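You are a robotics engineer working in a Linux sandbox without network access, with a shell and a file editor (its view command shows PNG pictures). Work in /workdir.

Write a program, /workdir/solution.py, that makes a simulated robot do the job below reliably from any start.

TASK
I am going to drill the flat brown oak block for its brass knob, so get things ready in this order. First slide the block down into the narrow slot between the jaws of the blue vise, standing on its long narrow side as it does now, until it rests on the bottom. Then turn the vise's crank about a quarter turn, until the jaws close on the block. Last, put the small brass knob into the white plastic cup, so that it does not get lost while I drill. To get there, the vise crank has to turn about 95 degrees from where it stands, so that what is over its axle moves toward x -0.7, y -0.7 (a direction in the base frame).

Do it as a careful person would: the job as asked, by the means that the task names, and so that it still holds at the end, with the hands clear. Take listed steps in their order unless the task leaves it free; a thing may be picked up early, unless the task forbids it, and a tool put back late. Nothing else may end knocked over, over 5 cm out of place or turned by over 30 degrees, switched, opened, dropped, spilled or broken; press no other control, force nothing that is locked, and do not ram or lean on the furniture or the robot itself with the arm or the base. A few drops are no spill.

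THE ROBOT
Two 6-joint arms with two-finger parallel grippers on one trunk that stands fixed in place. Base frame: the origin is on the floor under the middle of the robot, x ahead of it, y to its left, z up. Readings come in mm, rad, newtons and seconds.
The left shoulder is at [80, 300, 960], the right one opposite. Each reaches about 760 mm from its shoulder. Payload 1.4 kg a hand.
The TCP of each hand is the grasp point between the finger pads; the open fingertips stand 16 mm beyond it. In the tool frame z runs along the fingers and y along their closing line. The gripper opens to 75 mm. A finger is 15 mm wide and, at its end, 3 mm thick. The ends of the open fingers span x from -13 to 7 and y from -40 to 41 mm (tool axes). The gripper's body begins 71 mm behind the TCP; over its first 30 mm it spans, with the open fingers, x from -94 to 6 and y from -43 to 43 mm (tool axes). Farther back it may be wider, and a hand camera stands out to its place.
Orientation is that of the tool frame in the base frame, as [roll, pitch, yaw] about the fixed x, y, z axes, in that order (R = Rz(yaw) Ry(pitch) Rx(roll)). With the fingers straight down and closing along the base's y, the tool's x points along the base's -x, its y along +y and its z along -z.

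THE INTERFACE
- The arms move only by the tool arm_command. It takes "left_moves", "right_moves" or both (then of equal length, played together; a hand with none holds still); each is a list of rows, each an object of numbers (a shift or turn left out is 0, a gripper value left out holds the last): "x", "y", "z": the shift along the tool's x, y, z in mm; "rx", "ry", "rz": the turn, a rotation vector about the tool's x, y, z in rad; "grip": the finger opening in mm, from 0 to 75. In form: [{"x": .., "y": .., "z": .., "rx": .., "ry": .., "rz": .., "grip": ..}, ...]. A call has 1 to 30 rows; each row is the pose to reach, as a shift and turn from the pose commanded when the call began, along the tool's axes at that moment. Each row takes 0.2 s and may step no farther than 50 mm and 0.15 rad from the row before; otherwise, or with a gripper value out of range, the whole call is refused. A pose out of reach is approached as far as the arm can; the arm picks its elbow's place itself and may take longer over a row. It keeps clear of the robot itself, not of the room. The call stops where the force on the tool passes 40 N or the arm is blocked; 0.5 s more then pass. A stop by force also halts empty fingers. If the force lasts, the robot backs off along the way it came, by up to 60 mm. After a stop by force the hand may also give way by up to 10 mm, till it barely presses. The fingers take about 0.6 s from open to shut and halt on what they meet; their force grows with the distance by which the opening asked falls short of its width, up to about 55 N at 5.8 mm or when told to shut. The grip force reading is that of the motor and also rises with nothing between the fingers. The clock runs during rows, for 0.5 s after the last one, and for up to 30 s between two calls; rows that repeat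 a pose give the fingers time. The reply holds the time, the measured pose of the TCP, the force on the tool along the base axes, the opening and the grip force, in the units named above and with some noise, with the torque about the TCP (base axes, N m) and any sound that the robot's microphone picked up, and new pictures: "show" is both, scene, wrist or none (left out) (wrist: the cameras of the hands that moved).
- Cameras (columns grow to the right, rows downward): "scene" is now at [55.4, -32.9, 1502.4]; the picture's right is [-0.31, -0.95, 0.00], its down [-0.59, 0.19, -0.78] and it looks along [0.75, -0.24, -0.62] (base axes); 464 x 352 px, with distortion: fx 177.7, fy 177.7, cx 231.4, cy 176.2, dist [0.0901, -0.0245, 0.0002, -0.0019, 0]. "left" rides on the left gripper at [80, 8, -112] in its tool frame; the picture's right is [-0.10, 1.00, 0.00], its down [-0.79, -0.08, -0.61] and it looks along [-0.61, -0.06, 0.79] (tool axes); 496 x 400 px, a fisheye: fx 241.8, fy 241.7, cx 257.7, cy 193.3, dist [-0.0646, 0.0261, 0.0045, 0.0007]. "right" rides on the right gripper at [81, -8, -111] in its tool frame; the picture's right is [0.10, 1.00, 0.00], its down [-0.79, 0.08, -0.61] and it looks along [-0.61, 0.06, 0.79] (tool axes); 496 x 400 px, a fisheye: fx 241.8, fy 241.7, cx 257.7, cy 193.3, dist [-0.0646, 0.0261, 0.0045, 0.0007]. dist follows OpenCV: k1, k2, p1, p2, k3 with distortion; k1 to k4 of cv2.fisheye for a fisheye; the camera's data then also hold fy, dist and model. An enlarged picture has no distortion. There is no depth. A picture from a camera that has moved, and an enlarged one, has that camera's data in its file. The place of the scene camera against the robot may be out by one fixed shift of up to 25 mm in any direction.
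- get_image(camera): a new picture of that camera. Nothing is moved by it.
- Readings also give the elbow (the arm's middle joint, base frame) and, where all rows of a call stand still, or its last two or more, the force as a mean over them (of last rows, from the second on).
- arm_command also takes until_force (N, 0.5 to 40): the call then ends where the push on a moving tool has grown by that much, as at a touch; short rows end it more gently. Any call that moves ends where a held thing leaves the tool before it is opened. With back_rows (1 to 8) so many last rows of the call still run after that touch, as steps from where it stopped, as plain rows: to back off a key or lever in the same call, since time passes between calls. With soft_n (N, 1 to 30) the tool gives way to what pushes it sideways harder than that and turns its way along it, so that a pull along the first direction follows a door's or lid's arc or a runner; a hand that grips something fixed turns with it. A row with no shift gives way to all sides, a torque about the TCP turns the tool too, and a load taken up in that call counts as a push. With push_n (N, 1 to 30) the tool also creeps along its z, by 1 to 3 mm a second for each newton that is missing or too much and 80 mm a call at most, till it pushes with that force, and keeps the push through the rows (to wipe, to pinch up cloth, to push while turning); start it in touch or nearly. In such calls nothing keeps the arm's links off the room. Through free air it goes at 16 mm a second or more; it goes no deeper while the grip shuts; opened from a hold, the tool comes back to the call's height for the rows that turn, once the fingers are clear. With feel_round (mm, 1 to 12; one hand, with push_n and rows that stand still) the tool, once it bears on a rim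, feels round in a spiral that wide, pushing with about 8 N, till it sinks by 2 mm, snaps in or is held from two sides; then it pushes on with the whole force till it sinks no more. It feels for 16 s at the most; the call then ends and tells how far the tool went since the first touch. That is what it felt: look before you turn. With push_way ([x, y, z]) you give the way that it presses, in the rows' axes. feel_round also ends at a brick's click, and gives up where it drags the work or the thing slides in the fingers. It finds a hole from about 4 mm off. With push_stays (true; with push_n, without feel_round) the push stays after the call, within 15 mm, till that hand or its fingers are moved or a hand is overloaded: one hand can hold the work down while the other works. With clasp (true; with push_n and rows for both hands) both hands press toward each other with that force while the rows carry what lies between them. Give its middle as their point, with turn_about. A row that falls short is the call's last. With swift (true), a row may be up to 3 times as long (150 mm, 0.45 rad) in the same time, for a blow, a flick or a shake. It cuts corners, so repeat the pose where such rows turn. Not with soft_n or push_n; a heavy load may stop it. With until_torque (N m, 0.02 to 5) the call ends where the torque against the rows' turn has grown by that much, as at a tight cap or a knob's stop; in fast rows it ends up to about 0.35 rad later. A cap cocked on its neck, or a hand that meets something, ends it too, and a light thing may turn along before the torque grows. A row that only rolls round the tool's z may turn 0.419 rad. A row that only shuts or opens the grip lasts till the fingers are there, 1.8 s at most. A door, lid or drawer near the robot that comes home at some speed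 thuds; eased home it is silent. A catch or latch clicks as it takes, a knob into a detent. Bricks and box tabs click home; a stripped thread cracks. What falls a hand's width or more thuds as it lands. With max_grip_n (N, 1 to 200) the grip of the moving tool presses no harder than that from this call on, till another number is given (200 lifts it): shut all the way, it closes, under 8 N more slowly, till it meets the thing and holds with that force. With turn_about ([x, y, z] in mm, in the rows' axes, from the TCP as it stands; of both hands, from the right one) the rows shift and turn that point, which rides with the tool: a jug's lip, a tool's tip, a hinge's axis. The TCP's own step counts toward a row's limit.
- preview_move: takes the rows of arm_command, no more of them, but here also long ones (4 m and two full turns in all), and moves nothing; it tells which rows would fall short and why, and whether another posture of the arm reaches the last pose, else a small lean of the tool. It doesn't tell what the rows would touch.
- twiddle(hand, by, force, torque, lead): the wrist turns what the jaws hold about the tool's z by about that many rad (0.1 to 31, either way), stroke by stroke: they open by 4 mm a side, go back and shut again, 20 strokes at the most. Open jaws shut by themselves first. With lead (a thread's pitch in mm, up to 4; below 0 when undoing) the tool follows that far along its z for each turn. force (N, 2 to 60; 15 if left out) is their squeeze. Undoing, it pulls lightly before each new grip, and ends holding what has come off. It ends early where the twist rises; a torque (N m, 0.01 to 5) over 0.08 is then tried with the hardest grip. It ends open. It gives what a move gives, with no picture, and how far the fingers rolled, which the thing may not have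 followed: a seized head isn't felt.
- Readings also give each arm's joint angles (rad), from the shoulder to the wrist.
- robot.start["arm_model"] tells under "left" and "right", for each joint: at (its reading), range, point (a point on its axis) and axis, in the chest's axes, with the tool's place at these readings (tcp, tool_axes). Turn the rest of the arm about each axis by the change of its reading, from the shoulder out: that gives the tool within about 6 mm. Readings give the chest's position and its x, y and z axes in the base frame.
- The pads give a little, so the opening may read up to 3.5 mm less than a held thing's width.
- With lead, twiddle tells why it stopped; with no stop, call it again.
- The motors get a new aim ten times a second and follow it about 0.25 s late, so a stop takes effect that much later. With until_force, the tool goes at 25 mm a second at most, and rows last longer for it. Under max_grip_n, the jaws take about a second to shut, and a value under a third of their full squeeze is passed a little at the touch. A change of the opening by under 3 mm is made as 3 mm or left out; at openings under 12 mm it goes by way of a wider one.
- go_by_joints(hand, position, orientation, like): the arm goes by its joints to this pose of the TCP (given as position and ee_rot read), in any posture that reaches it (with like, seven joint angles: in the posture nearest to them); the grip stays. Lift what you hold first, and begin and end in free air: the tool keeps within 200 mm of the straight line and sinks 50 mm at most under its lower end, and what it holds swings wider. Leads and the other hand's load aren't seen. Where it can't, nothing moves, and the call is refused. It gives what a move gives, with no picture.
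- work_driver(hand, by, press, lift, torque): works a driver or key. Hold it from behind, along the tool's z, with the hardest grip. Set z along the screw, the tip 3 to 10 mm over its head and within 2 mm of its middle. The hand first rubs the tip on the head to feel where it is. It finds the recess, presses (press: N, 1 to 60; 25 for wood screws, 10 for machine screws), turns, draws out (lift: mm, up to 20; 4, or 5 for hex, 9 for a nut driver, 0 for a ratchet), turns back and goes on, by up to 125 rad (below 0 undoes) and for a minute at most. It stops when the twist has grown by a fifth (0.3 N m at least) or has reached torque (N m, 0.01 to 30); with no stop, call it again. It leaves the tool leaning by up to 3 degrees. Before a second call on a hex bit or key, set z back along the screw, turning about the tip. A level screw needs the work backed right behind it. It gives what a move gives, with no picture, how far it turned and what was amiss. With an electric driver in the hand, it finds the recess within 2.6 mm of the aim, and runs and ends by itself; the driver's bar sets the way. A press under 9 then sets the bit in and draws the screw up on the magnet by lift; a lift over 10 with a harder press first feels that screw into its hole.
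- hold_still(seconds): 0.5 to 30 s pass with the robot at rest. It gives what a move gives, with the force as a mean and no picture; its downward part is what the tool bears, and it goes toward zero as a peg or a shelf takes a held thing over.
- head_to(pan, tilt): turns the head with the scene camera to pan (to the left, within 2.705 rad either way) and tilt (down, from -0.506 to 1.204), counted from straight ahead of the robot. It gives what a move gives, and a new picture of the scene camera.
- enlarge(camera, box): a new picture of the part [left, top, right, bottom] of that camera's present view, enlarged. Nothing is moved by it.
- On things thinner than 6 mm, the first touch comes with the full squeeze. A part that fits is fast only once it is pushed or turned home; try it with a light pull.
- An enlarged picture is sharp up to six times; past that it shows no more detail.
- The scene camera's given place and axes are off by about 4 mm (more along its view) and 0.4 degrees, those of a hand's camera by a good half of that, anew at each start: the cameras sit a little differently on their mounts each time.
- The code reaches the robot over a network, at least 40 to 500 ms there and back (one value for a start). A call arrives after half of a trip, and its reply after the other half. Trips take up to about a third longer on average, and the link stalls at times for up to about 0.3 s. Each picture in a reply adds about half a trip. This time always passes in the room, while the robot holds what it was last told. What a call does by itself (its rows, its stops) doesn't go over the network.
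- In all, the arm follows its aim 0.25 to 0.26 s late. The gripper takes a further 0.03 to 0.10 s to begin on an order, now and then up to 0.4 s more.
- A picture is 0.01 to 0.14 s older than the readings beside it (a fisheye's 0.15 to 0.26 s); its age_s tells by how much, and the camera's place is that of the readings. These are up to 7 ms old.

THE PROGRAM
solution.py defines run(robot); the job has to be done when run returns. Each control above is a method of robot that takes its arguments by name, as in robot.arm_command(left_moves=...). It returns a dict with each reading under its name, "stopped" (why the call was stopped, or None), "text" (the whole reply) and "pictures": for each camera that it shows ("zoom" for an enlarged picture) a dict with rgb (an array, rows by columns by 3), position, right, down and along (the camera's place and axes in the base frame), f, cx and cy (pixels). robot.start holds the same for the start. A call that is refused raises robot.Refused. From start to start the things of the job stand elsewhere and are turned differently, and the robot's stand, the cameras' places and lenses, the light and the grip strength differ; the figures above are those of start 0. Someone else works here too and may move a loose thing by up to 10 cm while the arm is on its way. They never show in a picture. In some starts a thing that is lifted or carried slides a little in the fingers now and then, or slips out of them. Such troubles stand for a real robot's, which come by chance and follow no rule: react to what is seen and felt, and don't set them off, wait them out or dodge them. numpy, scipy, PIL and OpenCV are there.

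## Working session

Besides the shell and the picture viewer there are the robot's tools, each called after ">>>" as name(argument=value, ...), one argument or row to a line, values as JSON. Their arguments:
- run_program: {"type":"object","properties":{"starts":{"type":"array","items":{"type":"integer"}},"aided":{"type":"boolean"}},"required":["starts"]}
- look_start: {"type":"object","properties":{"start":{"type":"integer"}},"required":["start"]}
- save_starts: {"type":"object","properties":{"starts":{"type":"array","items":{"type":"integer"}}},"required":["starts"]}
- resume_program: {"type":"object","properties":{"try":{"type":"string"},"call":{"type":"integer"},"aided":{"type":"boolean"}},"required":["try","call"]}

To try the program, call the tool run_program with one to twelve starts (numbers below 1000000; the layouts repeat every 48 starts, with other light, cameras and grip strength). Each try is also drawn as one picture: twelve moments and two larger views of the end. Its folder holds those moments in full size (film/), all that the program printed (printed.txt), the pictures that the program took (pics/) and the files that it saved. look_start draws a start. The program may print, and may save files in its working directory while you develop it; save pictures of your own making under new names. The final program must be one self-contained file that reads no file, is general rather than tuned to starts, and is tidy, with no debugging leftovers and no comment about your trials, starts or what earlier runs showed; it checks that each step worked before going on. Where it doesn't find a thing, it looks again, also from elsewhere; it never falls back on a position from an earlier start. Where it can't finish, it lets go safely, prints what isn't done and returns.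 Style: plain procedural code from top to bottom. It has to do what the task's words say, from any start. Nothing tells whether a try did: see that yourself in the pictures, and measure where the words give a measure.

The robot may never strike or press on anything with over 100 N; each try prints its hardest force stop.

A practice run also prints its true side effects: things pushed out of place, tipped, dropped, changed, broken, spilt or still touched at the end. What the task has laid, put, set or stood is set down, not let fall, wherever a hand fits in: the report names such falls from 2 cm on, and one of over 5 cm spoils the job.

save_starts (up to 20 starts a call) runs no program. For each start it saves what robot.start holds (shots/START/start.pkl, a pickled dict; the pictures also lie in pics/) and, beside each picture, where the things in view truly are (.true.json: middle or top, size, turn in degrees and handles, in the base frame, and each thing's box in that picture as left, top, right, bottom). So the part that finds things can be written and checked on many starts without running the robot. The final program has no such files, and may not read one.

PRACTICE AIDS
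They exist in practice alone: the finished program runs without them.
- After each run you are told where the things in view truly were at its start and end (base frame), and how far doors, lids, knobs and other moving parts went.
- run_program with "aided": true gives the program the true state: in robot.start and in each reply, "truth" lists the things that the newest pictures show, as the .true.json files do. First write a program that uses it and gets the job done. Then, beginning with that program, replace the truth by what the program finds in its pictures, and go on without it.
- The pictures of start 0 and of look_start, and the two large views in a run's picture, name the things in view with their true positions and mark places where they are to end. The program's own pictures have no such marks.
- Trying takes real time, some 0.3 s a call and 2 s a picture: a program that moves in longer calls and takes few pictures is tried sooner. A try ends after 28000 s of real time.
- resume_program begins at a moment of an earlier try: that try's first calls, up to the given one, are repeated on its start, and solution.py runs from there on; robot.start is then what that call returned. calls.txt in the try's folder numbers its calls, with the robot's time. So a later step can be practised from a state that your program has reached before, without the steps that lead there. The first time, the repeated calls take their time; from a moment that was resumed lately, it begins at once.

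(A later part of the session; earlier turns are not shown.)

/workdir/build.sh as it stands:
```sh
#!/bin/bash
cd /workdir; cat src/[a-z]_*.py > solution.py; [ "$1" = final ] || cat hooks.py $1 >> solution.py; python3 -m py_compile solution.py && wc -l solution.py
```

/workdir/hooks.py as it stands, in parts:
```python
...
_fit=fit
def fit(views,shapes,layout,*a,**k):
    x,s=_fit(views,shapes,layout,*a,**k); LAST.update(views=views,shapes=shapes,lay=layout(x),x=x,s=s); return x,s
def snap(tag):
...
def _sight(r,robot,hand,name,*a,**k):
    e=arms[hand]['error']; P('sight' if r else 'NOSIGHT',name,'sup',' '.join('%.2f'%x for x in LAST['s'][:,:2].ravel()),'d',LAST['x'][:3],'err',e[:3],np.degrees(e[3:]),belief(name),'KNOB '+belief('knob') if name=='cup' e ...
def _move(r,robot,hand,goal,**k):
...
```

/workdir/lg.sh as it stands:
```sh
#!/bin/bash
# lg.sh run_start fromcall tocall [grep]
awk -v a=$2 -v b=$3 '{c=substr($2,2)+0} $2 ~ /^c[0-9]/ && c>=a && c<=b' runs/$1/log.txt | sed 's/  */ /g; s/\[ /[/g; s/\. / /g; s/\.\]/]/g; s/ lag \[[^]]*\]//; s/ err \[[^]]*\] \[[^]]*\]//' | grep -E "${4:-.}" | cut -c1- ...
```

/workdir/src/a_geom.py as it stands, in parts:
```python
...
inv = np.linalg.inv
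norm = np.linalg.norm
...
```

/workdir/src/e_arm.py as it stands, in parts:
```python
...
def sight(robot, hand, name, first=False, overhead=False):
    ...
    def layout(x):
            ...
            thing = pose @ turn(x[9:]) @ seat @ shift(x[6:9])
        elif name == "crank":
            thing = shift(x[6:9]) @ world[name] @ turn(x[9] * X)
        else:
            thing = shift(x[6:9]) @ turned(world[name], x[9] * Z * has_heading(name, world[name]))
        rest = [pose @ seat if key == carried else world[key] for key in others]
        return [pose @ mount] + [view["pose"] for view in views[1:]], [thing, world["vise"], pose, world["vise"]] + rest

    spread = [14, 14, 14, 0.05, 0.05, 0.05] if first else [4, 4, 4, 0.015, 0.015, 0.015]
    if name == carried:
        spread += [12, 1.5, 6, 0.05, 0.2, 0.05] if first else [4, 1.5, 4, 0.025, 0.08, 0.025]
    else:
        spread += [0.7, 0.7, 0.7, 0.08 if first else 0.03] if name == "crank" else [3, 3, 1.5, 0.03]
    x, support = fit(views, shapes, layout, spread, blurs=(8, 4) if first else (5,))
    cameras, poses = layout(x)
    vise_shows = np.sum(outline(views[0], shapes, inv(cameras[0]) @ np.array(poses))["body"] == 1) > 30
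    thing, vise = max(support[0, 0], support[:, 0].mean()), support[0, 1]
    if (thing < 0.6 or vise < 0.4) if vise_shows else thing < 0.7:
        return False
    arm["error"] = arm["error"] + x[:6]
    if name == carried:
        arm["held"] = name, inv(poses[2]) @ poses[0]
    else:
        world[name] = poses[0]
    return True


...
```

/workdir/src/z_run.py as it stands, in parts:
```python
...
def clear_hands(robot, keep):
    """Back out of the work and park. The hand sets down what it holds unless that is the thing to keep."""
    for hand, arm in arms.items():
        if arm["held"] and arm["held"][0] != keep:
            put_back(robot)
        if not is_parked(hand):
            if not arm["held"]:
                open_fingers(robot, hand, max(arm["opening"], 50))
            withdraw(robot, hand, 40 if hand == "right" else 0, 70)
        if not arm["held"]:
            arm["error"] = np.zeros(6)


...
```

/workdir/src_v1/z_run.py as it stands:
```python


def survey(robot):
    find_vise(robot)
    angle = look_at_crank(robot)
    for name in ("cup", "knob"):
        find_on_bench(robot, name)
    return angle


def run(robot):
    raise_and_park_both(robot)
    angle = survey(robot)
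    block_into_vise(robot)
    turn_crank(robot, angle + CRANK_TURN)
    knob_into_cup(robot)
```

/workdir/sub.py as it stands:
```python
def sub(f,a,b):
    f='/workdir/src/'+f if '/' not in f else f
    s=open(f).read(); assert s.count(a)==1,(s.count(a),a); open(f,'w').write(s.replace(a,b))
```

```bash
cd /workdir; for s in 71 75 79; do echo "== $s"; grep -E -B1 "NOSIGHT (knob|block)" runs/048_start$s/log.txt | grep -v "^--" | sed 's/  */ /g; s/ lag \[[^]]*\]//; s/\[ /[/g' | cut -c1-200; done; echo; ./lg.sh 048_start70 158 190 'grip|move|SLIP|travel|find' | cut -c1-130; ./lg.sh 048_start76 142 147
```

```text
== 71
194.5 c136 move [19. -289. -56.] miss [-0. -0.4 -1.4] 0.2 F [1. -0. -0.]
194.5 c137 NOSIGHT knob sup 0.67 0.89 d [0.8 -1.2 -0.5] err [-14.4 -9.2 23.6] [2.4 -2.7 -2.6] [24. -283. -64.] | true [26.2 -284. -65. ] 
194.5 c138 NOSIGHT knob sup 0.68 0.94 d [1. -2.7 0.3] err [-14.4 -9.2 23.6] [2.4 -2.7 -2.6] [24. -283. -64.] | true [26.2 -284. -65. ] 
== 75
 21.2 c21 move [32. -235. -18.] miss [0.1 -0.5 0.1] 0.6 F [-3. -1. -0.]
 21.2 c22 NOSIGHT block sup 0.57 0.72 d [-1.3 -0.2 1.9] err [-22.8 -3.1 14.4] [1.7 -0.5 -2. ] [27.2 -224.3 -40.5] yaw 23.7 tilt 0.0 | true [23.3 -224. -41. ] yaw 28 tilt 0 
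 21.2 c23 NOSIGHT block sup 0.60 0.73 d [-2.2 0.9 4.4] err [-22.8 -3.1 14.4] [1.7 -0.5 -2. ] [27.2 -224.3 -40.5] yaw 23.7 tilt 0.0 | true [23.3 -224. -41. ] yaw 28 tilt 0 
 42.8 c38 move [32. -236. -18.] miss [0.5 -0.2 -1.7] 0.3 F [-6. -0. -1.]
 42.8 c39 NOSIGHT block sup 0.64 0.76 d [-0.8 0.6 0.5] err [-23.7 -5. 14.8] [1.4 -0.5 -2.1] [27.3 -225.9 -40.6] yaw 24.9 tilt 0.0 | true [23.3 -224. -41. ] yaw 28 tilt 0 
 42.8 c40 NOSIGHT block sup 0.67 0.35 d [-1.9 -2.1 14.5] err [-23.7 -5. 14.8] [1.4 -0.5 -2.1] [27.3 -225.9 -40.6] yaw 24.9 tilt 0.0 | true [23.3 -224. -41. ] yaw 28 tilt 0 
198.6 c162 move [39. -388. -23.] miss [-1. -0.9 -0.6] 0.7 F [0. -1. 3.]
198.6 c163 NOSIGHT knob sup 0.00 0.92 d [-1.5 0.2 0.5] err [-29.5 -3.8 17.8] [2. -3.1 -2. ] [49.7 -378.4 -64.8] | true [43.1 -465.8 -65. ] 
198.6 c164 NOSIGHT knob sup 0.00 0.93 d [-3.5 -1. 0.5] err [-29.5 -3.8 17.8] [2. -3.1 -2. ] [49.7 -378.4 -64.8] | true [43.1 -465.8 -65. ] 
== 79
154.7 c140 move [87. -341. -69.] miss [0.5 0.2 6.5] 0.2 F [2. 3. 7.]
154.7 c141 NOSIGHT knob sup 0.68 0.75 d [-0.6 0.2 0.6] err [-1.8 -14.4 -0.4] [1.8 2.1 -0.5] [93.7 -337.5 -65. ] | true [90.5 -337. -65. ] 
154.7 c142 NOSIGHT knob sup 0.69 0.74 d [-1.4 1.1 2. ] err [-1.8 -14.4 -0.4] [1.8 2.1 -0.5] [93.7 -337.5 -65. ] | true [90.5 -337. -65. ] 
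178.5 c165 move [87. -341. -69.] miss [0.8 1.1 5.7] 0.5 F [1. 0. 7.]
178.5 c166 NOSIGHT knob sup 0.70 0.76 d [-0.5 -1.7 1.3] err [-0.9 -16.3 -0.6] [2.1 2.4 -0.7] [93.4 -337.4 -65.5] | true [90.5 -337. -65. ] 
178.5 c167 NOSIGHT knob sup 0.68 0.78 d [-0.4 -2.2 2.1] err [-0.9 -16.3 -0.6] [2.1 2.4 -0.7] [93.4 -337.4 -65.5] | true [90.5 -337. -65. ] 
201.6 c188 move [86. -340. -69.] miss [1. -1. 5.4] 0.4 F [0. 0. 3.]
201.6 c189 NOSIGHT knob sup 0.66 0.79 d [0.3 -2. 1.4] err [-0.3 -16.2 -0.6] [2.2 2.5 -0.7] [93.2 -336.3 -65.3] | true [90.5 -337. -65. ] 

208.2 c158 move [75 -330 -57] miss [1 0 1] 0.3 F [-6 1 -0]
210.1 c160 move [75 -330 -69] miss [-0.1 -1.3 5.5] 0.2 F [-1 0 5]
211.7 c162 grip 0 -> 30.4
213.4 c163 move [70 -337 -32] miss [0.2 0.6 -2.2] 0.3 F [1 0 -2]
215.9 c164 SLIP knob 4.2 s after grip [55.1 -277.6 48.9] | true [128 -282 -64]
215.9 c164 TROUBLE in move the knob has slipped out of the fingers
217.2 c165 grip 50 -> 50.2
224.1 c167 travel right [3 4 -2 5 3 4]
224.1 c169 find cup True [93.2 -207.6 -27.2] | true [94 -207 -28]
224.1 c171 find knob True [130 -281.9 -67.1] | true [128 -282 -64]
227.0 c172 grip 56 -> 56.2
230.4 c173 travel right [-5 15 -19 2 -14 -15]
232.1 c175 move [133 -300 -24] miss [2.6 1.2 0.6] 0.6 F [1 -1 2]
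235.9 c179 move [134 -289 -54] miss [0.4 -1.1 -0.6] 0.3 F [0 0 -1]
239.2 c183 move [133 -289 -54] miss [-0.1 0.4 1.4] 0.1 F [-10 3 -1]
241.1 c185 move [134 -289 -66] miss [-0 0.3 0.6] 0.1 F [-8 2 0]
243.2 c187 grip 0 -> 31.9
244.9 c188 move [135 -300 -32] miss [2.3 0.8 0.8] 0.2 F [9 -2 -0]
247.1 c189 SLIP knob 3.9 s after grip [88 -299.9 52.6] | true [56.6 -303.9 -64 ]
247.1 c189 TROUBLE in travel the knob has slipped out of the fingers
248.4 c190 grip 50 -> 49.8
178.4 c142 sight knob sup 0.90 0.54 d [-1.5 -1 1.9] [101.6 -410.4 -66.2] | true [151.3 -410.5 -65 ] 
180.3 c143 move [97 -414 -68] miss [-1.6 -0.8 5.2] 0.1 F [2 -1 7]
180.3 c144 sight knob sup 0.91 0.58 d [-1.3 -0.8 0.5] [102.1 -410.4 -66.3] | true [151.3 -410.5 -65 ] 
182.3 c145 grip 0 -> 30.8
184.3 c146 STOP stopped in row 5 (right hand): the held thing left the tool; the commanded pose is now the measured one
184.3 c146 SLIP knob 2.0 s after grip [96 -411.7 -36.1] | true [147.8 -418.3 -65 ]
184.3 c146 TROUBLE in move the knob has slipped out of the fingers
185.7 c147 grip 50 -> 49.6
```

```bash
cd /workdir && awk '{c=substr($2,2)+0} c>=128 && c<=146' runs/048_start76/log.txt | sed 's/  */ /g; s/ lag \[[^]]*\]//; s/\[ /[/g' | cut -c1-200; cat > t18.py <<'E'
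import glob,re,numpy as np
R=[]
for f in sorted(glob.glob('runs/04[1-9]_*/log.txt')+glob.glob('runs/05*_*/log.txt')):
    for l in open(f):
        m=re.search(r' (sight|NOSIGHT) (\w+) sup ([\d. ]+) d ',l)
        if not m or m[2]=='crank': continue
        s=[float(x) for x in m[3].split()]
        v=re.findall(r'\[([^]]*)\]',l)
        if len(v)<5: continue
        b=np.array(v[3].split(),float); t=np.array(v[4].split(),float)
        R.append((m[1],m[2],max(s[0],np.mean(s[::2])),s[1],np.linalg.norm(b-t),f[5:16],l.split()[1],len(s)))
for r in R:
    if r[0]=='NOSIGHT' or (r[4]>12 and r[7]==2): print('%s %s %.2f %.2f err %.0f %s %s %d'%r)
for n in ('block','knob','cup'):
    x=np.array([r[2:4] for r in R if r[1]==n and r[4]<10]); print(n,len(x),np.percentile(x[:,0],[0,1,5,25,50]).round(2),np.percentile(x[:,1],[0,1,5,25,50]).round(2))
E
python3 t18.py
```

```text
167.6 c128 move [82. -413. -20.] miss [-0.2 -1.1 1.8] 0.2 F [-3. 0. 1.]
167.6 c129 NOSIGHT knob sup 0.00 0.90 d [-1.7 -0.1 -0.5] err [14.4 4.5 8.8] [-1.3 1. 0.8] [91.4 -405.3 -63.9] | true [151.3 -410.5 -65. ] 
167.6 c130 sight knob sup 0.73 0.65 d [-12.9 32.7 -12.4] err [1.5 37.2 -3.5] [1.3 2.1 -4.5] [94.9 -408.5 -63.8] | true [151.3 -410.5 -65. ] 
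171.9 c133 move [90. -412. -54.] miss [-0. 0.1 0.3] 0.3 F [6. -2. 0.]
171.9 c134 sight knob sup 0.70 0.64 d [-1.4 4.5 5.1] err [0.1 41.7 1.5] [0.2 3.3 -4.1] [97.3 -411.4 -65.4] | true [151.3 -410.5 -65. ] 
175.1 c137 move [93. -415. -55.] miss [-0.6 -0.7 -1.8] 0.7 F [6. -0. -0.]
175.1 c138 sight knob sup 0.88 0.60 d [-4.9 0.1 3.9] err [-4.8 41.9 5.4] [0. 4.3 -4.9] [101. -410.4 -66. ] | true [151.3 -410.5 -65. ] 
178.4 c141 move [97. -414. -56.] miss [1.1 0.4 -0.7] 0.2 F [4. -2. 1.]
178.4 c142 sight knob sup 0.90 0.54 d [-1.5 -1. 1.9] err [-6.2 40.9 7.3] [0. 4.3 -5. ] [101.6 -410.4 -66.2] | true [151.3 -410.5 -65. ] 
180.3 c143 move [97. -414. -68.] miss [-1.6 -0.8 5.2] 0.1 F [2. -1. 7.]
180.3 c144 sight knob sup 0.91 0.58 d [-1.3 -0.8 0.5] err [-7.6 40. 7.8] [-0. 4.2 -5.2] [102.1 -410.4 -66.3] | true [151.3 -410.5 -65. ] 
182.3 c145 grip 0 -> 30.8
184.3 c146 STOP stopped in row 5 (right hand): the held thing left the tool; the commanded pose is now the measured one
184.3 c146 SLIP knob 2.0 s after grip [96. -411.7 -36.1] | true [147.8 -418.3 -65. ]
184.3 c146 TROUBLE in move the knob has slipped out of the fingers
NOSIGHT knob 0.00 0.96 err 72 041_start50 c148 2
sight knob 0.96 0.35 err 70 041_start50 c149 2
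sight knob 0.96 0.44 err 68 041_start50 c151 2
sight knob 0.92 0.38 err 69 041_start50 c153 2
sight knob 0.92 0.43 err 69 041_start50 c157 2
sight knob 0.93 0.42 err 70 041_start50 c160 2
NOSIGHT block 0.52 0.85 err 9 041_start59 c58 4
NOSIGHT block 0.56 0.81 err 9 041_start59 c60 4
NOSIGHT block 0.55 0.75 err 6 041_start59 c209 2
NOSIGHT block 0.54 0.75 err 6 041_start59 c210 2
sight knob 0.93 0.45 err 45 041_start63 c138 2
NOSIGHT knob 0.00 0.00 err 87 041_start63 c142 2
NOSIGHT knob 0.62 0.00 err 87 041_start63 c143 2
NOSIGHT block 0.48 0.82 err 28 041_start78 c38 4
NOSIGHT block 0.48 0.77 err 28 041_start78 c40 4
NOSIGHT knob 0.48 0.85 err 56 041_start78 c144 2
NOSIGHT knob 0.45 0.74 err 56 041_start78 c145 2
NOSIGHT knob 0.50 0.00 err 63 042_start54 c129 2
sight knob 0.95 0.00 err 60 042_start54 c130 2
sight knob 0.90 0.00 err 59 042_start54 c134 2
sight knob 0.93 0.00 err 59 042_start54 c138 2
sight knob 0.93 0.00 err 58 042_start54 c142 2
sight knob 0.91 0.00 err 57 042_start54 c144 2
NOSIGHT block 0.51 0.93 err 24 042_start56 c33 4
sight knob 0.97 0.00 err 47 043_start64 c99 2
sight knob 0.93 0.00 err 43 043_start64 c103 2
sight knob 0.95 0.00 err 44 043_start64 c106 2
sight knob 0.95 0.00 err 44 043_start64 c108 2
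sight cup 0.99 0.81 err 13 043_start64 c114 2
sight cup 0.98 0.81 err 13 043_start64 c117 2
NOSIGHT block 0.51 0.88 err 23 047_start65 c29 4
NOSIGHT knob 0.00 0.04 err 70 047_start69 c153 2
sight knob 0.99 0.00 err 67 047_start69 c154 2
sight knob 0.96 0.00 err 67 047_start69 c158 2
sight knob 0.95 0.00 err 68 047_start69 c160 2
sight knob 0.95 0.00 err 68 047_start69 c162 2
NOSIGHT knob 0.67 0.89 err 3 048_start71 c137 2
NOSIGHT knob 0.68 0.94 err 3 048_start71 c138 2
NOSIGHT block 0.57 0.72 err 4 048_start75 c22 2
NOSIGHT block 0.60 0.73 err 4 048_start75 c23 2
NOSIGHT block 0.64 0.76 err 4 048_start75 c39 2
NOSIGHT block 0.67 0.35 err 4 048_start75 c40 2
NOSIGHT knob 0.00 0.92 err 88 048_start75 c163 2
NOSIGHT knob 0.00 0.93 err 88 048_start75 c164 2
NOSIGHT knob 0.00 0.90 err 60 048_start76 c129 2
sight knob 0.73 0.65 err 56 048_start76 c130 2
sight knob 0.70 0.64 err 54 048_start76 c134 2
sight knob 0.88 0.60 err 50 048_start76 c138 2
sight knob 0.90 0.54 err 50 048_start76 c142 2
sight knob 0.91 0.58 err 49 048_start76 c144 2
NOSIGHT knob 0.68 0.75 err 3 048_start79 c141 2
NOSIGHT knob 0.69 0.74 err 3 048_start79 c142 2
NOSIGHT knob 0.70 0.76 err 3 048_start79 c166 2
NOSIGHT knob 0.68 0.78 err 3 048_start79 c167 2
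NOSIGHT knob 0.66 0.79 err 3 048_start79 c189 2
block 637 [0.52 0.62 0.83 0.9  0.95] [0.15 0.28 0.63 0.73 0.79]
knob 248 [0.63 0.64 0.68 0.9  0.93] [0.   0.   0.   0.74 0.82]
cup 74 [0.71 0.72 0.76 0.89 0.95] [0.47 0.48 0.51 0.72 0.79]
```

```bash
cd /workdir && python3 - <<'E'
from sub import sub
sub('e_arm.py','''    if (thing < 0.6 or vise < 0.4) if vise_shows else thing < 0.7:
        return False
''','''    least = 0.7 if first and not vise_shows else 0.6 if first or name == carried else 0.52
    if thing < least or (vise_shows and vise < 0.4) or (arm["error"].any() and surprise(x) > 32):
        return False
''')
sub('e_arm.py','''    spread = [14, 14, 14, 0.05, 0.05, 0.05] if first''','''    def surprise(x):
        found, expected = (inv(poses[2]) @ poses[0] for _, poses in (layout(x), layout(0 * x)))
        return norm((found - expected)[:3, 3])

    spread = [14, 14, 14, 0.05, 0.05, 0.05] if first''')
sub('z_run.py','''        if not arm["held"]:
            arm["error"] = np.zeros(6)
''','''        arm["error"] = np.zeros(6)
''')
s=open('hooks.py').read()
s=s.replace("x,s=_fit(views,shapes,layout,*a,**k); LAST.update(","x,s=_fit(views,shapes,layout,*a,**k); LAST.update(lay0=layout(0*x),")
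s=s.replace("'d',LAST['x'][:3],'err'","'d',LAST['x'][:3],'S%.0f'%norm((inv(LAST['lay'][1][2])@LAST['lay'][1][0]-inv(LAST['lay0'][1][2])@LAST['lay0'][1][0])[:3,3]),'err'")
open('hooks.py','w').write(s)
E
grep -n "def fit" -A48 src/c_vision.py
```

```text
149:def fit(views, shapes, layout, spread, blurs=(8, 4), reaches=(6, 4, 3, 2)):
150-    """Find the numbers at which the outlines of the shapes lie on the edges in the pictures.
151-
152-    layout(numbers) gives the poses of the cameras and of the shapes; the numbers are expected
153-    within about spread of zero. Returns them and, for each view and shape, the share of the
154-    visible outline that lies on an edge.
155-    """
156-    spread = np.asarray(spread, float)
157-    random = np.random.default_rng(0)
158-
159-    def seen(z):
160-        cameras, poses = layout(z * spread)
161-        return [inv(camera) @ np.array(poses) for camera in cameras]
162-
163-    def linear(z, step):
164-        nudged = [seen(z + 0.01 * axis) for axis in np.eye(len(z))]
165-        for index, (view, poses) in enumerate(zip(views, seen(z))):
166-            marks = outline(view, shapes, poses, step)
167-            moved = np.stack([pixels_of(view, marks, other[index]) for other in nudged], axis=2)
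168-            if len(moved):
169-                yield view, marks, (moved - marks["pixel"][..., None]) / 0.01
170-
171-    z = np.zeros(len(spread))
172-    for stage, blur in enumerate(blurs):
173-        parts = list(linear(z, 1.2 * blur + 2))
174-        if not parts:
175-            break
176-        slopes = np.concatenate([slope for _, _, slope in parts])
177-        _, gain, axes = np.linalg.svd(slopes.reshape(-1, len(z)) / np.sqrt(len(slopes)), full_matrices=False)
178-        best = np.zeros((1, len(z)))
179-        for scatter in (1e4, 1e4, 1.5 * blur, 0.8 * blur, 0.4 * blur)[2 * (stage > 0):]:
180-            noise = random.normal(size=(1500 if scatter > 100 else 500, len(gain)))
181-            noise = noise * np.minimum(1.2 if scatter > 100 else 0.4, scatter / (gain + 1e-9)) @ axes
182-            tries = np.vstack([best, noise + (0 if scatter > 100 else best[random.integers(len(best), size=len(noise))])])
183-            match = np.hstack([rough_match(view, marks, marks["pixel"] + np.moveaxis(slope @ tries.T, 2, 0), blur)
184-                               for view, marks, slope in parts])
185-            best = tries[np.argsort(0.004 * ((z + tries) ** 2).sum(axis=1) - match.mean(axis=1))[:20]]
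186-        z = z + best[0]
187-    for reach in reaches:
188-        rows, offsets = [np.zeros((0, len(z)))], [np.zeros(0)]
189-        for view, marks, slope in linear(z, 4):
190-            offset, good = edge_offsets(view, marks, reach)
191-            rows.append(np.einsum("ni,nij->nj", marks["normal"], slope)[good])
192-            offsets.append(offset[good])
193-        rows, offsets, change = np.concatenate(rows), np.concatenate(offsets), np.zeros(len(z))
194-        for _ in range(6):
195-            weight = min(2, 60 / (len(rows) + 1)) / (1 + ((offsets - rows @ change) / (0.35 * reach)) ** 2)
196-            change = np.linalg.solve(rows.T * weight @ rows + np.eye(len(z)), rows.T * weight @ offsets - z)
197-        z = z + change
```

```bash
cd /workdir && ./build.sh
```

```text
1514 solution.py
```

>>> run_program(
  starts=[76,75,82,83,99,104,107,126],
  aided=true,
)

```text
start 76: the program ran to its end; ended at 253 s after 203 calls; force stops 0; side effects: none; picture: runs/049_start76/film.png
truly, at the start (base frame, mm): oak block middle [642.0, -106.0, 917.0], turned 68.0 degrees; vise jaws top [731.0, 4.0, 958.0], turned -135.0 degrees; vise crank middle [625.0, 111.0, 960.0], turned to 0.0 degrees (shut 0.0, open 360.0); cabinet knob middle [512.0, -348.0, 893.0], turned 125.0 degrees; oil measuring cup middle [732.0, -244.0, 930.0], turned -93.0 degrees; drive sprocket middle [461.0, -430.0, 886.0], turned 45.0 degrees; drive sprocket middle [362.0, -529.0, 886.0], turned 45.0 degrees; rag cabinet top drawer middle [631.0, -349.0, 713.0], slid to -0.0 (shut 0.0, open 392.0); valve cover middle [511.0, -621.0, 902.0], turned 45.0 degrees; vise jaw middle [700.0, 36.0, 968.0], slid to 0.0 (shut 0.0, open 42.0)
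truly, at the end (base frame, mm): oak block middle [733.0, 4.0, 995.0], turned 46.0 degrees; vise crank middle [605.0, 89.0, 927.0], turned to 96.6 degrees (shut 0.0, open 360.0); cabinet knob middle [750.0, -238.0, 897.0], turned 139.0 degrees; oil measuring cup middle [734.0, -242.0, 930.0], turned -94.0 degrees; drive sprocket middle [362.0, -529.0, 886.0], turned 45.0 degrees; drive sprocket middle [461.0, -430.0, 886.0], turned 45.0 degrees; valve cover middle [511.0, -621.0, 902.0], turned 45.0 degrees; washer heat dial middle [-1.0, -748.0, 800.0], turned to -0.0 degrees (shut 0.0, open 80.0)
truly, parts that move: vise crank turns from 0 (shut) to 360 (open) degrees: 0 at the start, -0.1 to 96.6 on the way, 96.6 at the end; rag cabinet top drawer slides from 0 (shut) to 392 (open) mm: -0 at the start, -0 to -0 on the way, -0 at the end; vise jaw slides from 0 (shut) to 42 (open) mm: 0 at the start, 0 to 1.2 on the way, 1.1 at the end; washer heat dial turns from 0 (shut) to 80 (open) degrees: -0 at the start, -0 to -0 on the way, -0 at the end; spray bottle trigger turns from 0 (shut) to 20 (open) degrees: -0 at the start, -0 to -0 on the way, -0 at the end; rag cabinet second drawer slides from 0 (shut) to 392 (open) mm: 0 at the start, 0 to 0 on the way, 0 at the end; hand cleaner pump slides from 0 (shut) to 15 (open) mm: -0 at the start, -0 to -0 on the way, -0 at the end
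Trouble: the knob is not where it was
205.5 c164 SLIP knob 2.4 s after grip [ 180.8 -409.7  -34.5] | true [ 184.6 -408.4  -65. ]
Trouble: the knob has slipped out of the fingers
Done.
t 252 calls 203 205.5 c164 STOP row 5 (right hand): the held thing left the tool; the comma

start 75: the program ran to its end; ended at 177 s after 147 calls; force stops 0; side effects: none; picture: runs/049_start75/film.png
truly, at the start (base frame, mm): oak block middle [554.0, -206.0, 917.0], turned 73.0 degrees; vise jaws top [696.0, -31.0, 958.0], turned -135.0 degrees; vise crank middle [589.0, 75.0, 960.0], turned to 0.0 degrees (shut 0.0, open 360.0); cabinet knob middle [463.0, -332.0, 893.0], turned -109.0 degrees; oil measuring cup middle [571.0, -363.0, 930.0], turned -4.0 degrees; drive sprocket middle [363.0, -528.0, 886.0], turned 45.0 degrees; drive sprocket middle [264.0, -626.0, 886.0], turned 45.0 degrees; rag cabinet top drawer middle [596.0, -384.0, 713.0], slid to -0.0 (shut 0.0, open 392.0); vise jaw middle [664.0, 0.0, 968.0], slid to 0.0 (shut 0.0, open 42.0); valve cover middle [413.0, -718.0, 902.0], turned 45.0 degrees
truly, at the end (base frame, mm): oak block middle [698.0, -32.0, 995.0], turned 47.0 degrees; vise crank middle [569.0, 54.0, 927.0], turned to 96.7 degrees (shut 0.0, open 360.0); cabinet knob middle [584.0, -366.0, 897.0], turned -112.0 degrees; oil measuring cup middle [570.0, -363.0, 930.0], turned -4.0 degrees; drive sprocket middle [264.0, -626.0, 886.0], turned 45.0 degrees; drive sprocket middle [363.0, -528.0, 886.0], turned 45.0 degrees; valve cover middle [413.0, -718.0, 902.0], turned 45.0 degrees; washer heat dial middle [-37.0, -784.0, 800.0], turned to -0.0 degrees (shut 0.0, open 80.0)
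truly, parts that move: vise crank turns from 0 (shut) to 360 (open) degrees: 0 at the start, 0 to 96.7 on the way, 96.7 at the end; rag cabinet top drawer slides from 0 (shut) to 392 (open) mm: -0 at the start, -0 to -0 on the way, -0 at the end; vise jaw slides from 0 (shut) to 42 (open) mm: 0 at the start, 0 to 1.2 on the way, 1.2 at the end; spray bottle trigger turns from 0 (shut) to 20 (open) degrees: -0 at the start, -0 to -0 on the way, -0 at the end; rag cabinet second drawer slides from 0 (shut) to 392 (open) mm: 0 at the start, 0 to 0 on the way, 0 at the end; washer heat dial turns from 0 (shut) to 80 (open) degrees: -0 at the start, -0 to -0 on the way, -0 at the end
Done.
t 176 calls 147

start 82: the program ran to its end; ended at 224 s after 205 calls; force stops 0; side effects: none; picture: runs/049_start82/film.png
truly, at the start (base frame, mm): oak block middle [600.0, -135.0, 917.0], turned 45.0 degrees; vise jaws top [696.0, -31.0, 958.0], turned -135.0 degrees; vise crank middle [589.0, 75.0, 960.0], turned to 0.0 degrees (shut 0.0, open 360.0); cabinet knob middle [637.0, -295.0, 893.0], turned -11.0 degrees; oil measuring cup middle [671.0, -185.0, 930.0], turned 39.0 degrees; drive sprocket middle [466.0, -425.0, 886.0], turned 45.0 degrees; drive sprocket middle [367.0, -524.0, 886.0], turned 45.0 degrees; rag cabinet top drawer middle [596.0, -384.0, 713.0], slid to -0.0 (shut 0.0, open 392.0); valve cover middle [515.0, -616.0, 902.0], turned 45.0 degrees; vise jaw middle [664.0, 0.0, 968.0], slid to 0.0 (shut 0.0, open 42.0)
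truly, at the end (base frame, mm): oak block middle [700.0, -32.0, 995.0], turned 46.0 degrees; vise crank middle [569.0, 53.0, 926.0], turned to 98.1 degrees (shut 0.0, open 360.0); cabinet knob middle [686.0, -180.0, 897.0], turned 62.0 degrees; oil measuring cup middle [682.0, -179.0, 930.0], turned 38.0 degrees; drive sprocket middle [367.0, -524.0, 886.0], turned 45.0 degrees; drive sprocket middle [466.0, -425.0, 886.0], turned 45.0 degrees; valve cover middle [515.0, -616.0, 902.0], turned 45.0 degrees; washer heat dial middle [-37.0, -784.0, 800.0], turned to -0.0 degrees (shut 0.0, open 80.0)
truly, parts that move: vise crank turns from 0 (shut) to 360 (open) degrees: 0 at the start, 0 to 98.1 on the way, 98.1 at the end; rag cabinet top drawer slides from 0 (shut) to 392 (open) mm: -0 at the start, -0 to -0 on the way, -0 at the end; vise jaw slides from 0 (shut) to 42 (open) mm: 0 at the start, 0 to 1.3 on the way, 1.3 at the end; spray bottle trigger turns from 0 (shut) to 20 (open) degrees: -0 at the start, -0 to -0 on the way, -0 at the end; rag cabinet second drawer slides from 0 (shut) to 392 (open) mm: 0 at the start, 0 to 0 on the way, 0 at the end; washer heat dial turns from 0 (shut) to 80 (open) degrees: -0 at the start, -0 to -0 on the way, -0 at the end
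154.3 c142 SLIP knob 3.7 s after grip [ 107.9 -254.7   45.2] | true [ 181. -212.  -64.]
Trouble: the knob has slipped out of the fingers
181.2 c167 SLIP knob 3.0 s after grip [ 162.3 -244.1   30.4] | true [ 183.8 -226.1  -64. ]
Trouble: the knob has slipped out of the fingers
Done.
t 224 calls 205 154.3 c142 STOP row 5 (right hand): the held thing left the tool; the comma; 181.2 c167 STOP row 4 (right hand): the held thing left the tool; the comma

start 83: the program ran to its end; ended at 417 s after 527 calls; force stops 0; side effects: oak block on the floor; picture: runs/049_start83/film.png
truly, at the start (base frame, mm): oak block middle [585.0, -153.0, 917.0], turned 28.0 degrees; vise jaws top [731.0, 4.0, 958.0], turned -135.0 degrees; vise crank middle [625.0, 111.0, 960.0], turned to 0.0 degrees (shut 0.0, open 360.0); cabinet knob middle [501.0, -325.0, 893.0], turned -162.0 degrees; oil measuring cup middle [732.0, -264.0, 930.0], turned 25.0 degrees; drive sprocket middle [455.0, -436.0, 886.0], turned 45.0 degrees; drive sprocket middle [356.0, -535.0, 886.0], turned 45.0 degrees; rag cabinet top drawer middle [631.0, -349.0, 713.0], slid to -0.0 (shut 0.0, open 392.0); valve cover middle [505.0, -626.0, 902.0], turned 45.0 degrees; vise jaw middle [700.0, 36.0, 968.0], slid to 0.0 (shut 0.0, open 42.0)
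truly, at the end (base frame, mm): oak block middle [158.0, -454.0, 15.0], turned -91.0 degrees; vise jaws top [731.0, 4.0, 958.0], turned -135.0 degrees; vise crank middle [625.0, 111.0, 960.0], turned to 0.0 degrees (shut 0.0, open 360.0); cabinet knob middle [501.0, -325.0, 893.0], turned -162.0 degrees; oil measuring cup middle [732.0, -264.0, 930.0], turned 25.0 degrees; drive sprocket middle [356.0, -535.0, 886.0], turned 45.0 degrees; drive sprocket middle [455.0, -436.0, 886.0], turned 45.0 degrees; valve cover middle [505.0, -626.0, 902.0], turned 45.0 degrees; washer heat dial middle [-1.0, -748.0, 800.0], turned to -0.0 degrees (shut 0.0, open 80.0)
truly, parts that move: vise crank turns from 0 (shut) to 360 (open) degrees: 0 at the start, 0 to 0 on the way, 0 at the end; rag cabinet top drawer slides from 0 (shut) to 392 (open) mm: -0 at the start, -0 to -0 on the way, -0 at the end; vise jaw slides from 0 (shut) to 42 (open) mm: 0 at the start, 0 to 0 on the way, 0 at the end; spray bottle trigger turns from 0 (shut) to 20 (open) degrees: -0 at the start, -0 to -0 on the way, -0 at the end; washer heat dial turns from 0 (shut) to 80 (open) degrees: -0 at the start, -0 to -0 on the way, -0 at the end
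 66.9 c61 SLIP block 3.4 s after grip [  31.  -220.   128.9] yaw -44.9 tilt 2.0 | true [-154.1 -239.4 -219. ] yaw -57 tilt 151
Trouble: the block has slipped out of the fingers
Trouble: the block is not to be seen
Trouble: the block is not to be seen
Trouble: the block is not to be seen
Trouble: the block is not to be seen
Trouble: the block is not to be seen
Trouble: the block is not to be seen
Trouble: the block is not to be seen
Not done: the block is not in the vise, the crank is not turned, the knob is not in the cup.
t 417 calls 527  66.9 c61 STOP row 6 (right hand): the held thing left the tool; the comman

start 99: the program ran to its end; ended at 195 s after 166 calls; force stops 0; side effects: none; picture: runs/049_start99/film.png
truly, at the start (base frame, mm): oak block middle [623.0, -139.0, 917.0], turned 31.0 degrees; vise jaws top [696.0, -31.0, 958.0], turned -135.0 degrees; vise crank middle [589.0, 75.0, 960.0], turned to 0.0 degrees (shut 0.0, open 360.0); cabinet knob middle [487.0, -276.0, 893.0], turned -164.0 degrees; oil measuring cup middle [570.0, -327.0, 930.0], turned -152.0 degrees; drive sprocket middle [450.0, -441.0, 886.0], turned 45.0 degrees; drive sprocket middle [351.0, -540.0, 886.0], turned 45.0 degrees; rag cabinet top drawer middle [596.0, -384.0, 713.0], slid to -0.0 (shut 0.0, open 392.0); valve cover middle [500.0, -631.0, 902.0], turned 45.0 degrees; vise jaw middle [664.0, 0.0, 968.0], slid to 0.0 (shut 0.0, open 42.0)
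truly, at the end (base frame, mm): oak block middle [700.0, -33.0, 995.0], turned 45.0 degrees; vise crank middle [569.0, 54.0, 925.0], turned to 98.7 degrees (shut 0.0, open 360.0); cabinet knob middle [544.0, -322.0, 898.0], turned -52.0 degrees; oil measuring cup middle [560.0, -325.0, 930.0], turned -152.0 degrees; drive sprocket middle [351.0, -540.0, 886.0], turned 45.0 degrees; drive sprocket middle [450.0, -441.0, 886.0], turned 45.0 degrees; valve cover middle [500.0, -631.0, 902.0], turned 45.0 degrees; washer heat dial middle [-37.0, -784.0, 800.0], turned to -0.0 degrees (shut 0.0, open 80.0)
truly, parts that move: vise crank turns from 0 (shut) to 360 (open) degrees: 0 at the start, 0 to 98.8 on the way, 98.7 at the end; rag cabinet top drawer slides from 0 (shut) to 392 (open) mm: -0 at the start, -0 to -0 on the way, -0 at the end; vise jaw slides from 0 (shut) to 42 (open) mm: 0 at the start, 0 to 1.2 on the way, 1.2 at the end; rag cabinet second drawer slides from 0 (shut) to 392 (open) mm: 0 at the start, 0 to 0 on the way, 0 at the end; spray bottle trigger turns from 0 (shut) to 20 (open) degrees: -0 at the start, -0 to -0 on the way, -0 at the end; washer heat dial turns from 0 (shut) to 80 (open) degrees: -0 at the start, -0 to -0 on the way, -0 at the end
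Done.
t 194 calls 166

start 104: the program ran to its end; ended at 198 s after 164 calls; force stops 0; side effects: none; picture: runs/049_start104/film.png
truly, at the start (base frame, mm): oak block middle [642.0, -95.0, 917.0], turned -138.0 degrees; vise jaws top [731.0, 4.0, 958.0], turned -135.0 degrees; vise crank middle [625.0, 111.0, 960.0], turned to 0.0 degrees (shut 0.0, open 360.0); cabinet knob middle [590.0, -204.0, 893.0], turned 46.0 degrees; oil measuring cup middle [609.0, -313.0, 930.0], turned 8.0 degrees; drive sprocket middle [483.0, -408.0, 886.0], turned 45.0 degrees; drive sprocket middle [384.0, -507.0, 886.0], turned 45.0 degrees; rag cabinet top drawer middle [631.0, -349.0, 713.0], slid to -0.0 (shut 0.0, open 392.0); valve cover middle [532.0, -599.0, 902.0], turned 45.0 degrees; vise jaw middle [700.0, 36.0, 968.0], slid to 0.0 (shut 0.0, open 42.0)
truly, at the end (base frame, mm): oak block middle [736.0, 5.0, 995.0], turned -133.0 degrees; vise crank middle [605.0, 89.0, 926.0], turned to 97.4 degrees (shut 0.0, open 360.0); cabinet knob middle [586.0, -314.0, 898.0], turned 98.0 degrees; oil measuring cup middle [603.0, -313.0, 930.0], turned 7.0 degrees; drive sprocket middle [384.0, -507.0, 886.0], turned 45.0 degrees; drive sprocket middle [483.0, -408.0, 886.0], turned 45.0 degrees; valve cover middle [532.0, -599.0, 902.0], turned 45.0 degrees; washer heat dial middle [-1.0, -748.0, 800.0], turned to -0.0 degrees (shut 0.0, open 80.0)
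truly, parts that move: vise crank turns from 0 (shut) to 360 (open) degrees: 0 at the start, 0 to 97.4 on the way, 97.4 at the end; rag cabinet top drawer slides from 0 (shut) to 392 (open) mm: -0 at the start, -0 to -0 on the way, -0 at the end; vise jaw slides from 0 (shut) to 42 (open) mm: 0 at the start, 0 to 1.3 on the way, 1.3 at the end; washer heat dial turns from 0 (shut) to 80 (open) degrees: -0 at the start, -0 to -0 on the way, -0 at the end; rag cabinet second drawer slides from 0 (shut) to 392 (open) mm: 0 at the start, 0 to 0 on the way, 0 at the end; spray bottle trigger turns from 0 (shut) to 20 (open) degrees: -0 at the start, -0 to -0 on the way, -0 at the end
Done.
t 197 calls 164

start 107: the program ran to its end; ended at 418 s after 477 calls; force stops 0; side effects: oil cup tipped; oil cup was pushed out of place; picture: runs/049_start107/film.png
truly, at the start (base frame, mm): oak block middle [645.0, -181.0, 917.0], turned -91.0 degrees; vise jaws top [731.0, -66.0, 958.0], turned -135.0 degrees; vise crank middle [625.0, 40.0, 960.0], turned to 0.0 degrees (shut 0.0, open 360.0); cabinet knob middle [432.0, -385.0, 893.0], turned 35.0 degrees; oil measuring cup middle [560.0, -372.0, 930.0], turned -31.0 degrees; drive sprocket middle [472.0, -489.0, 886.0], turned 45.0 degrees; drive sprocket middle [373.0, -588.0, 886.0], turned 45.0 degrees; rag cabinet top drawer middle [631.0, -419.0, 713.0], slid to -0.0 (shut 0.0, open 392.0); valve cover middle [522.0, -680.0, 902.0], turned 45.0 degrees; vise jaw middle [700.0, -35.0, 968.0], slid to 0.0 (shut 0.0, open 42.0)
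truly, at the end (base frame, mm): oak block middle [734.0, -66.0, 995.0], turned -133.0 degrees; vise crank middle [604.0, 18.0, 929.0], turned to 91.9 degrees (shut 0.0, open 360.0); cabinet knob middle [432.0, -385.0, 893.0], turned 35.0 degrees; oil measuring cup middle [576.0, -378.0, 919.0], turned -16.0 degrees; drive sprocket middle [373.0, -588.0, 886.0], turned 45.0 degrees; drive sprocket middle [472.0, -489.0, 886.0], turned 45.0 degrees; valve cover middle [522.0, -680.0, 902.0], turned 45.0 degrees
truly, parts that move: vise crank turns from 0 (shut) to 360 (open) degrees: 0 at the start, 0 to 91.9 on the way, 91.9 at the end; rag cabinet top drawer slides from 0 (shut) to 392 (open) mm: -0 at the start, -0 to -0 on the way, -0 at the end; vise jaw slides from 0 (shut) to 42 (open) mm: 0 at the start, 0 to 1.2 on the way, 1.2 at the end; spray bottle trigger turns from 0 (shut) to 20 (open) degrees: -0 at the start, -0 to -0 on the way, -0 at the end
Trouble: the cup is not to be seen
Trouble: the cup is not to be seen
Trouble: the cup is not to be seen
Trouble: the cup is not to be seen
Trouble: the cup is not to be seen
Trouble: the cup is not to be seen
Not done: the knob is not in the cup.
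t 418 calls 477 194.8 c143 STOP row 4 (left hand): the arm was blocked (hand on something o

start 126: the program ran to its end; ended at 211 s after 173 calls; force stops 0; side effects: none; picture: runs/049_start126/film.png
truly, at the start (base frame, mm): oak block middle [656.0, -175.0, 917.0], turned -71.0 degrees; vise jaws top [731.0, -66.0, 958.0], turned -135.0 degrees; vise crank middle [625.0, 40.0, 960.0], turned to 0.0 degrees (shut 0.0, open 360.0); cabinet knob middle [629.0, -276.0, 893.0], turned 61.0 degrees; oil measuring cup middle [593.0, -371.0, 930.0], turned -45.0 degrees; drive sprocket middle [494.0, -468.0, 886.0], turned 45.0 degrees; drive sprocket middle [395.0, -567.0, 886.0], turned 45.0 degrees; rag cabinet top drawer middle [631.0, -419.0, 713.0], slid to -0.0 (shut 0.0, open 392.0); valve cover middle [543.0, -659.0, 902.0], turned 45.0 degrees; vise jaw middle [700.0, -35.0, 968.0], slid to 0.0 (shut 0.0, open 42.0)
truly, at the end (base frame, mm): oak block middle [736.0, -67.0, 995.0], turned 42.0 degrees; vise crank middle [605.0, 18.0, 926.0], turned to 97.4 degrees (shut 0.0, open 360.0); cabinet knob middle [569.0, -367.0, 898.0], turned 76.0 degrees; oil measuring cup middle [583.0, -370.0, 930.0], turned -46.0 degrees; drive sprocket middle [395.0, -567.0, 886.0], turned 45.0 degrees; drive sprocket middle [494.0, -468.0, 886.0], turned 45.0 degrees; valve cover middle [543.0, -659.0, 902.0], turned 45.0 degrees
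truly, parts that move: vise crank turns from 0 (shut) to 360 (open) degrees: 0 at the start, 0 to 97.5 on the way, 97.4 at the end; rag cabinet top drawer slides from 0 (shut) to 392 (open) mm: -0 at the start, -0 to -0 on the way, -0 at the end; vise jaw slides from 0 (shut) to 42 (open) mm: 0 at the start, 0 to 1.2 on the way, 1.2 at the end; rag cabinet second drawer slides from 0 (shut) to 392 (open) mm: 0 at the start, 0 to 0 on the way, 0 at the end; spray bottle trigger turns from 0 (shut) to 20 (open) degrees: -0 at the start, -0 to -0 on the way, -0 at the end
Done.
t 209 calls 173
```

```bash
cd /workdir; ./lg.sh 049_start107 8 100 'move|plan|travel|grip|rel|find|PUSH|SLIP|TROUB|STOP' | cut -c1-130 | head -50; grep -ho " S[0-9]* " runs/049_*/log.txt | tr -d 'S ' | sort -n | tail -25 | tr '\n' ' '
```

```text
 8.7 c10 find cup True [94.5 -337.5 -27.7] | true [95 -337.2 -28 ]
 8.7 c12 find knob True [14 -437.6 -64.2] | true [13.6 -436.9 -65 ]
 8.7 c15 find block True [18.3 -143.3 -39.4] yaw 43.7 tilt 0.0 | true [20 -142.1 -41 ] yaw 44 tilt 0
 8.7 c15 PUSH
 15.7 c16 grip 0 -> 0.0
 22.5 c17 travel right [-4 3 -2 -2 -3 -4]
 24.3 c19 move [-47 -161 -13] miss [1.6 -2.4 0.4] 0.4 F [1 0 2]
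 28.4 c23 move [-38 -149 -43] miss [0.2 0.9 0.3] 0.2 F [4 0 -1]
 29.8 c25 move [-37 -149 -43] miss [-1.1 -0.7 0.7] 0.3 F [-5 -1 -2]
 33.2 c29 move [-37 -149 -43] miss [1.7 1.6 3.7] 0.6 F [-2 -0 0]
 39.0 c32 move [-25 -138 -43] miss [0 -0.3 -4.3] 0.5 F [7 2 0]
 47.7 c34 travel right [-2 6 -6 -2 -6 -6]
 47.7 c37 find block True [33.6 -128.9 -39.6] yaw 24.1 tilt 0.0 | true [35.6 -127.9 -41 ] yaw 24 tilt 0
 47.7 c37 plan askew -20 pitch 55 back -5 to [30 -140 -39.6]
 52.1 c38 grip 71.96263401595463 -> 72.2
 57.5 c39 travel right [-4 7 8 -0 4 -3]
 60.3 c42 move [37 -149 19] miss [2.1 0.2 10.4] 1.4 F [2 1 8]
 64.8 c46 move [36 -123 -18] miss [-0.5 -0.4 -2 ] 0.4 F [16 -1 1]
 67.3 c49 move [35 -123 -19] miss [0.2 -0.8 -0.1] 0.2 F [-11 1 -3]
 70.7 c53 move [35 -122 -19] miss [-0.2 0.1 0.8] 0.2 F [-6 0 -2]
 72.8 c55 grip 0 -> 29.6
 74.1 c56 move [37 -121 10] miss [1 1.4 10.7] 1.0 F [-9 0 -4]
 77.3 c57 move [34 -135 12] miss [-3.3 -0.5 -9.1] 1.1 F [-5 -2 -4]
 80.4 c61 move [35 -133 -4] miss [1.1 -0.1 -0.2] 0.1 F [-3 -1 0]
 81.7 c62 move [35 -133 -12] miss [0.4 2.1 -1.6] 0.2 F [3 0 2]
 82.9 c63 grip 55 -> 54.8
 82.9 c63 released
 91.7 c65 travel right [-0 6 -2 5 -2 -6]
 91.7 c68 find block True [28.2 -139.3 -39.3] yaw -46.6 tilt 0.0 | true [29.9 -137.8 -41 ] yaw -46 tilt 0
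 95.0 c69 grip 58.0 -> 57.7
104.1 c71 travel right [1 -0 10 -16 3 5]
106.9 c74 move [-35 -201 -6] miss [-0.7 1 -1.9] 0.4 F [1 1 2]
110.8 c78 move [-2 -169 -8] miss [0 -0.5 -0.5] 0.2 F [-1 -0 -0]
112.3 c80 move [0 -167 -8] miss [-0.5 0.1 -1 ] 0.4 F [-2 -0 -1]
114.2 c82 grip 0 -> 29.6
115.7 c83 move [1 -168 33] miss [1 0.4 -2.2] 0.3 F [-2 -0 -7]
117.7 c84 move [1 -168 145] miss [0.6 -0.5 0.9] 0.1 F [-0 -0 -5]
120.6 c85 move [-0 -154 145] miss [-1.7 -0.7 2.3] 0.6 F [-6 1 -3]
125.0 c89 move [-2 -79 142] miss [0.3 0.3 0.2] 0.3 F [-5 -1 -2]
127.9 c93 move [-2 -76 143] miss [0.9 0 -2.8] 0.3 F [5 -0 -3]
131.4 c97 move [-2 -61 111] miss [-1.5 0.4 -0.4] 0.3 F [-3 -1 -1]
14 14 14 15 15 16 17 17 18 18 18 19 20 22 22 23 24 26 28 29 29 30 31 34 38 
```

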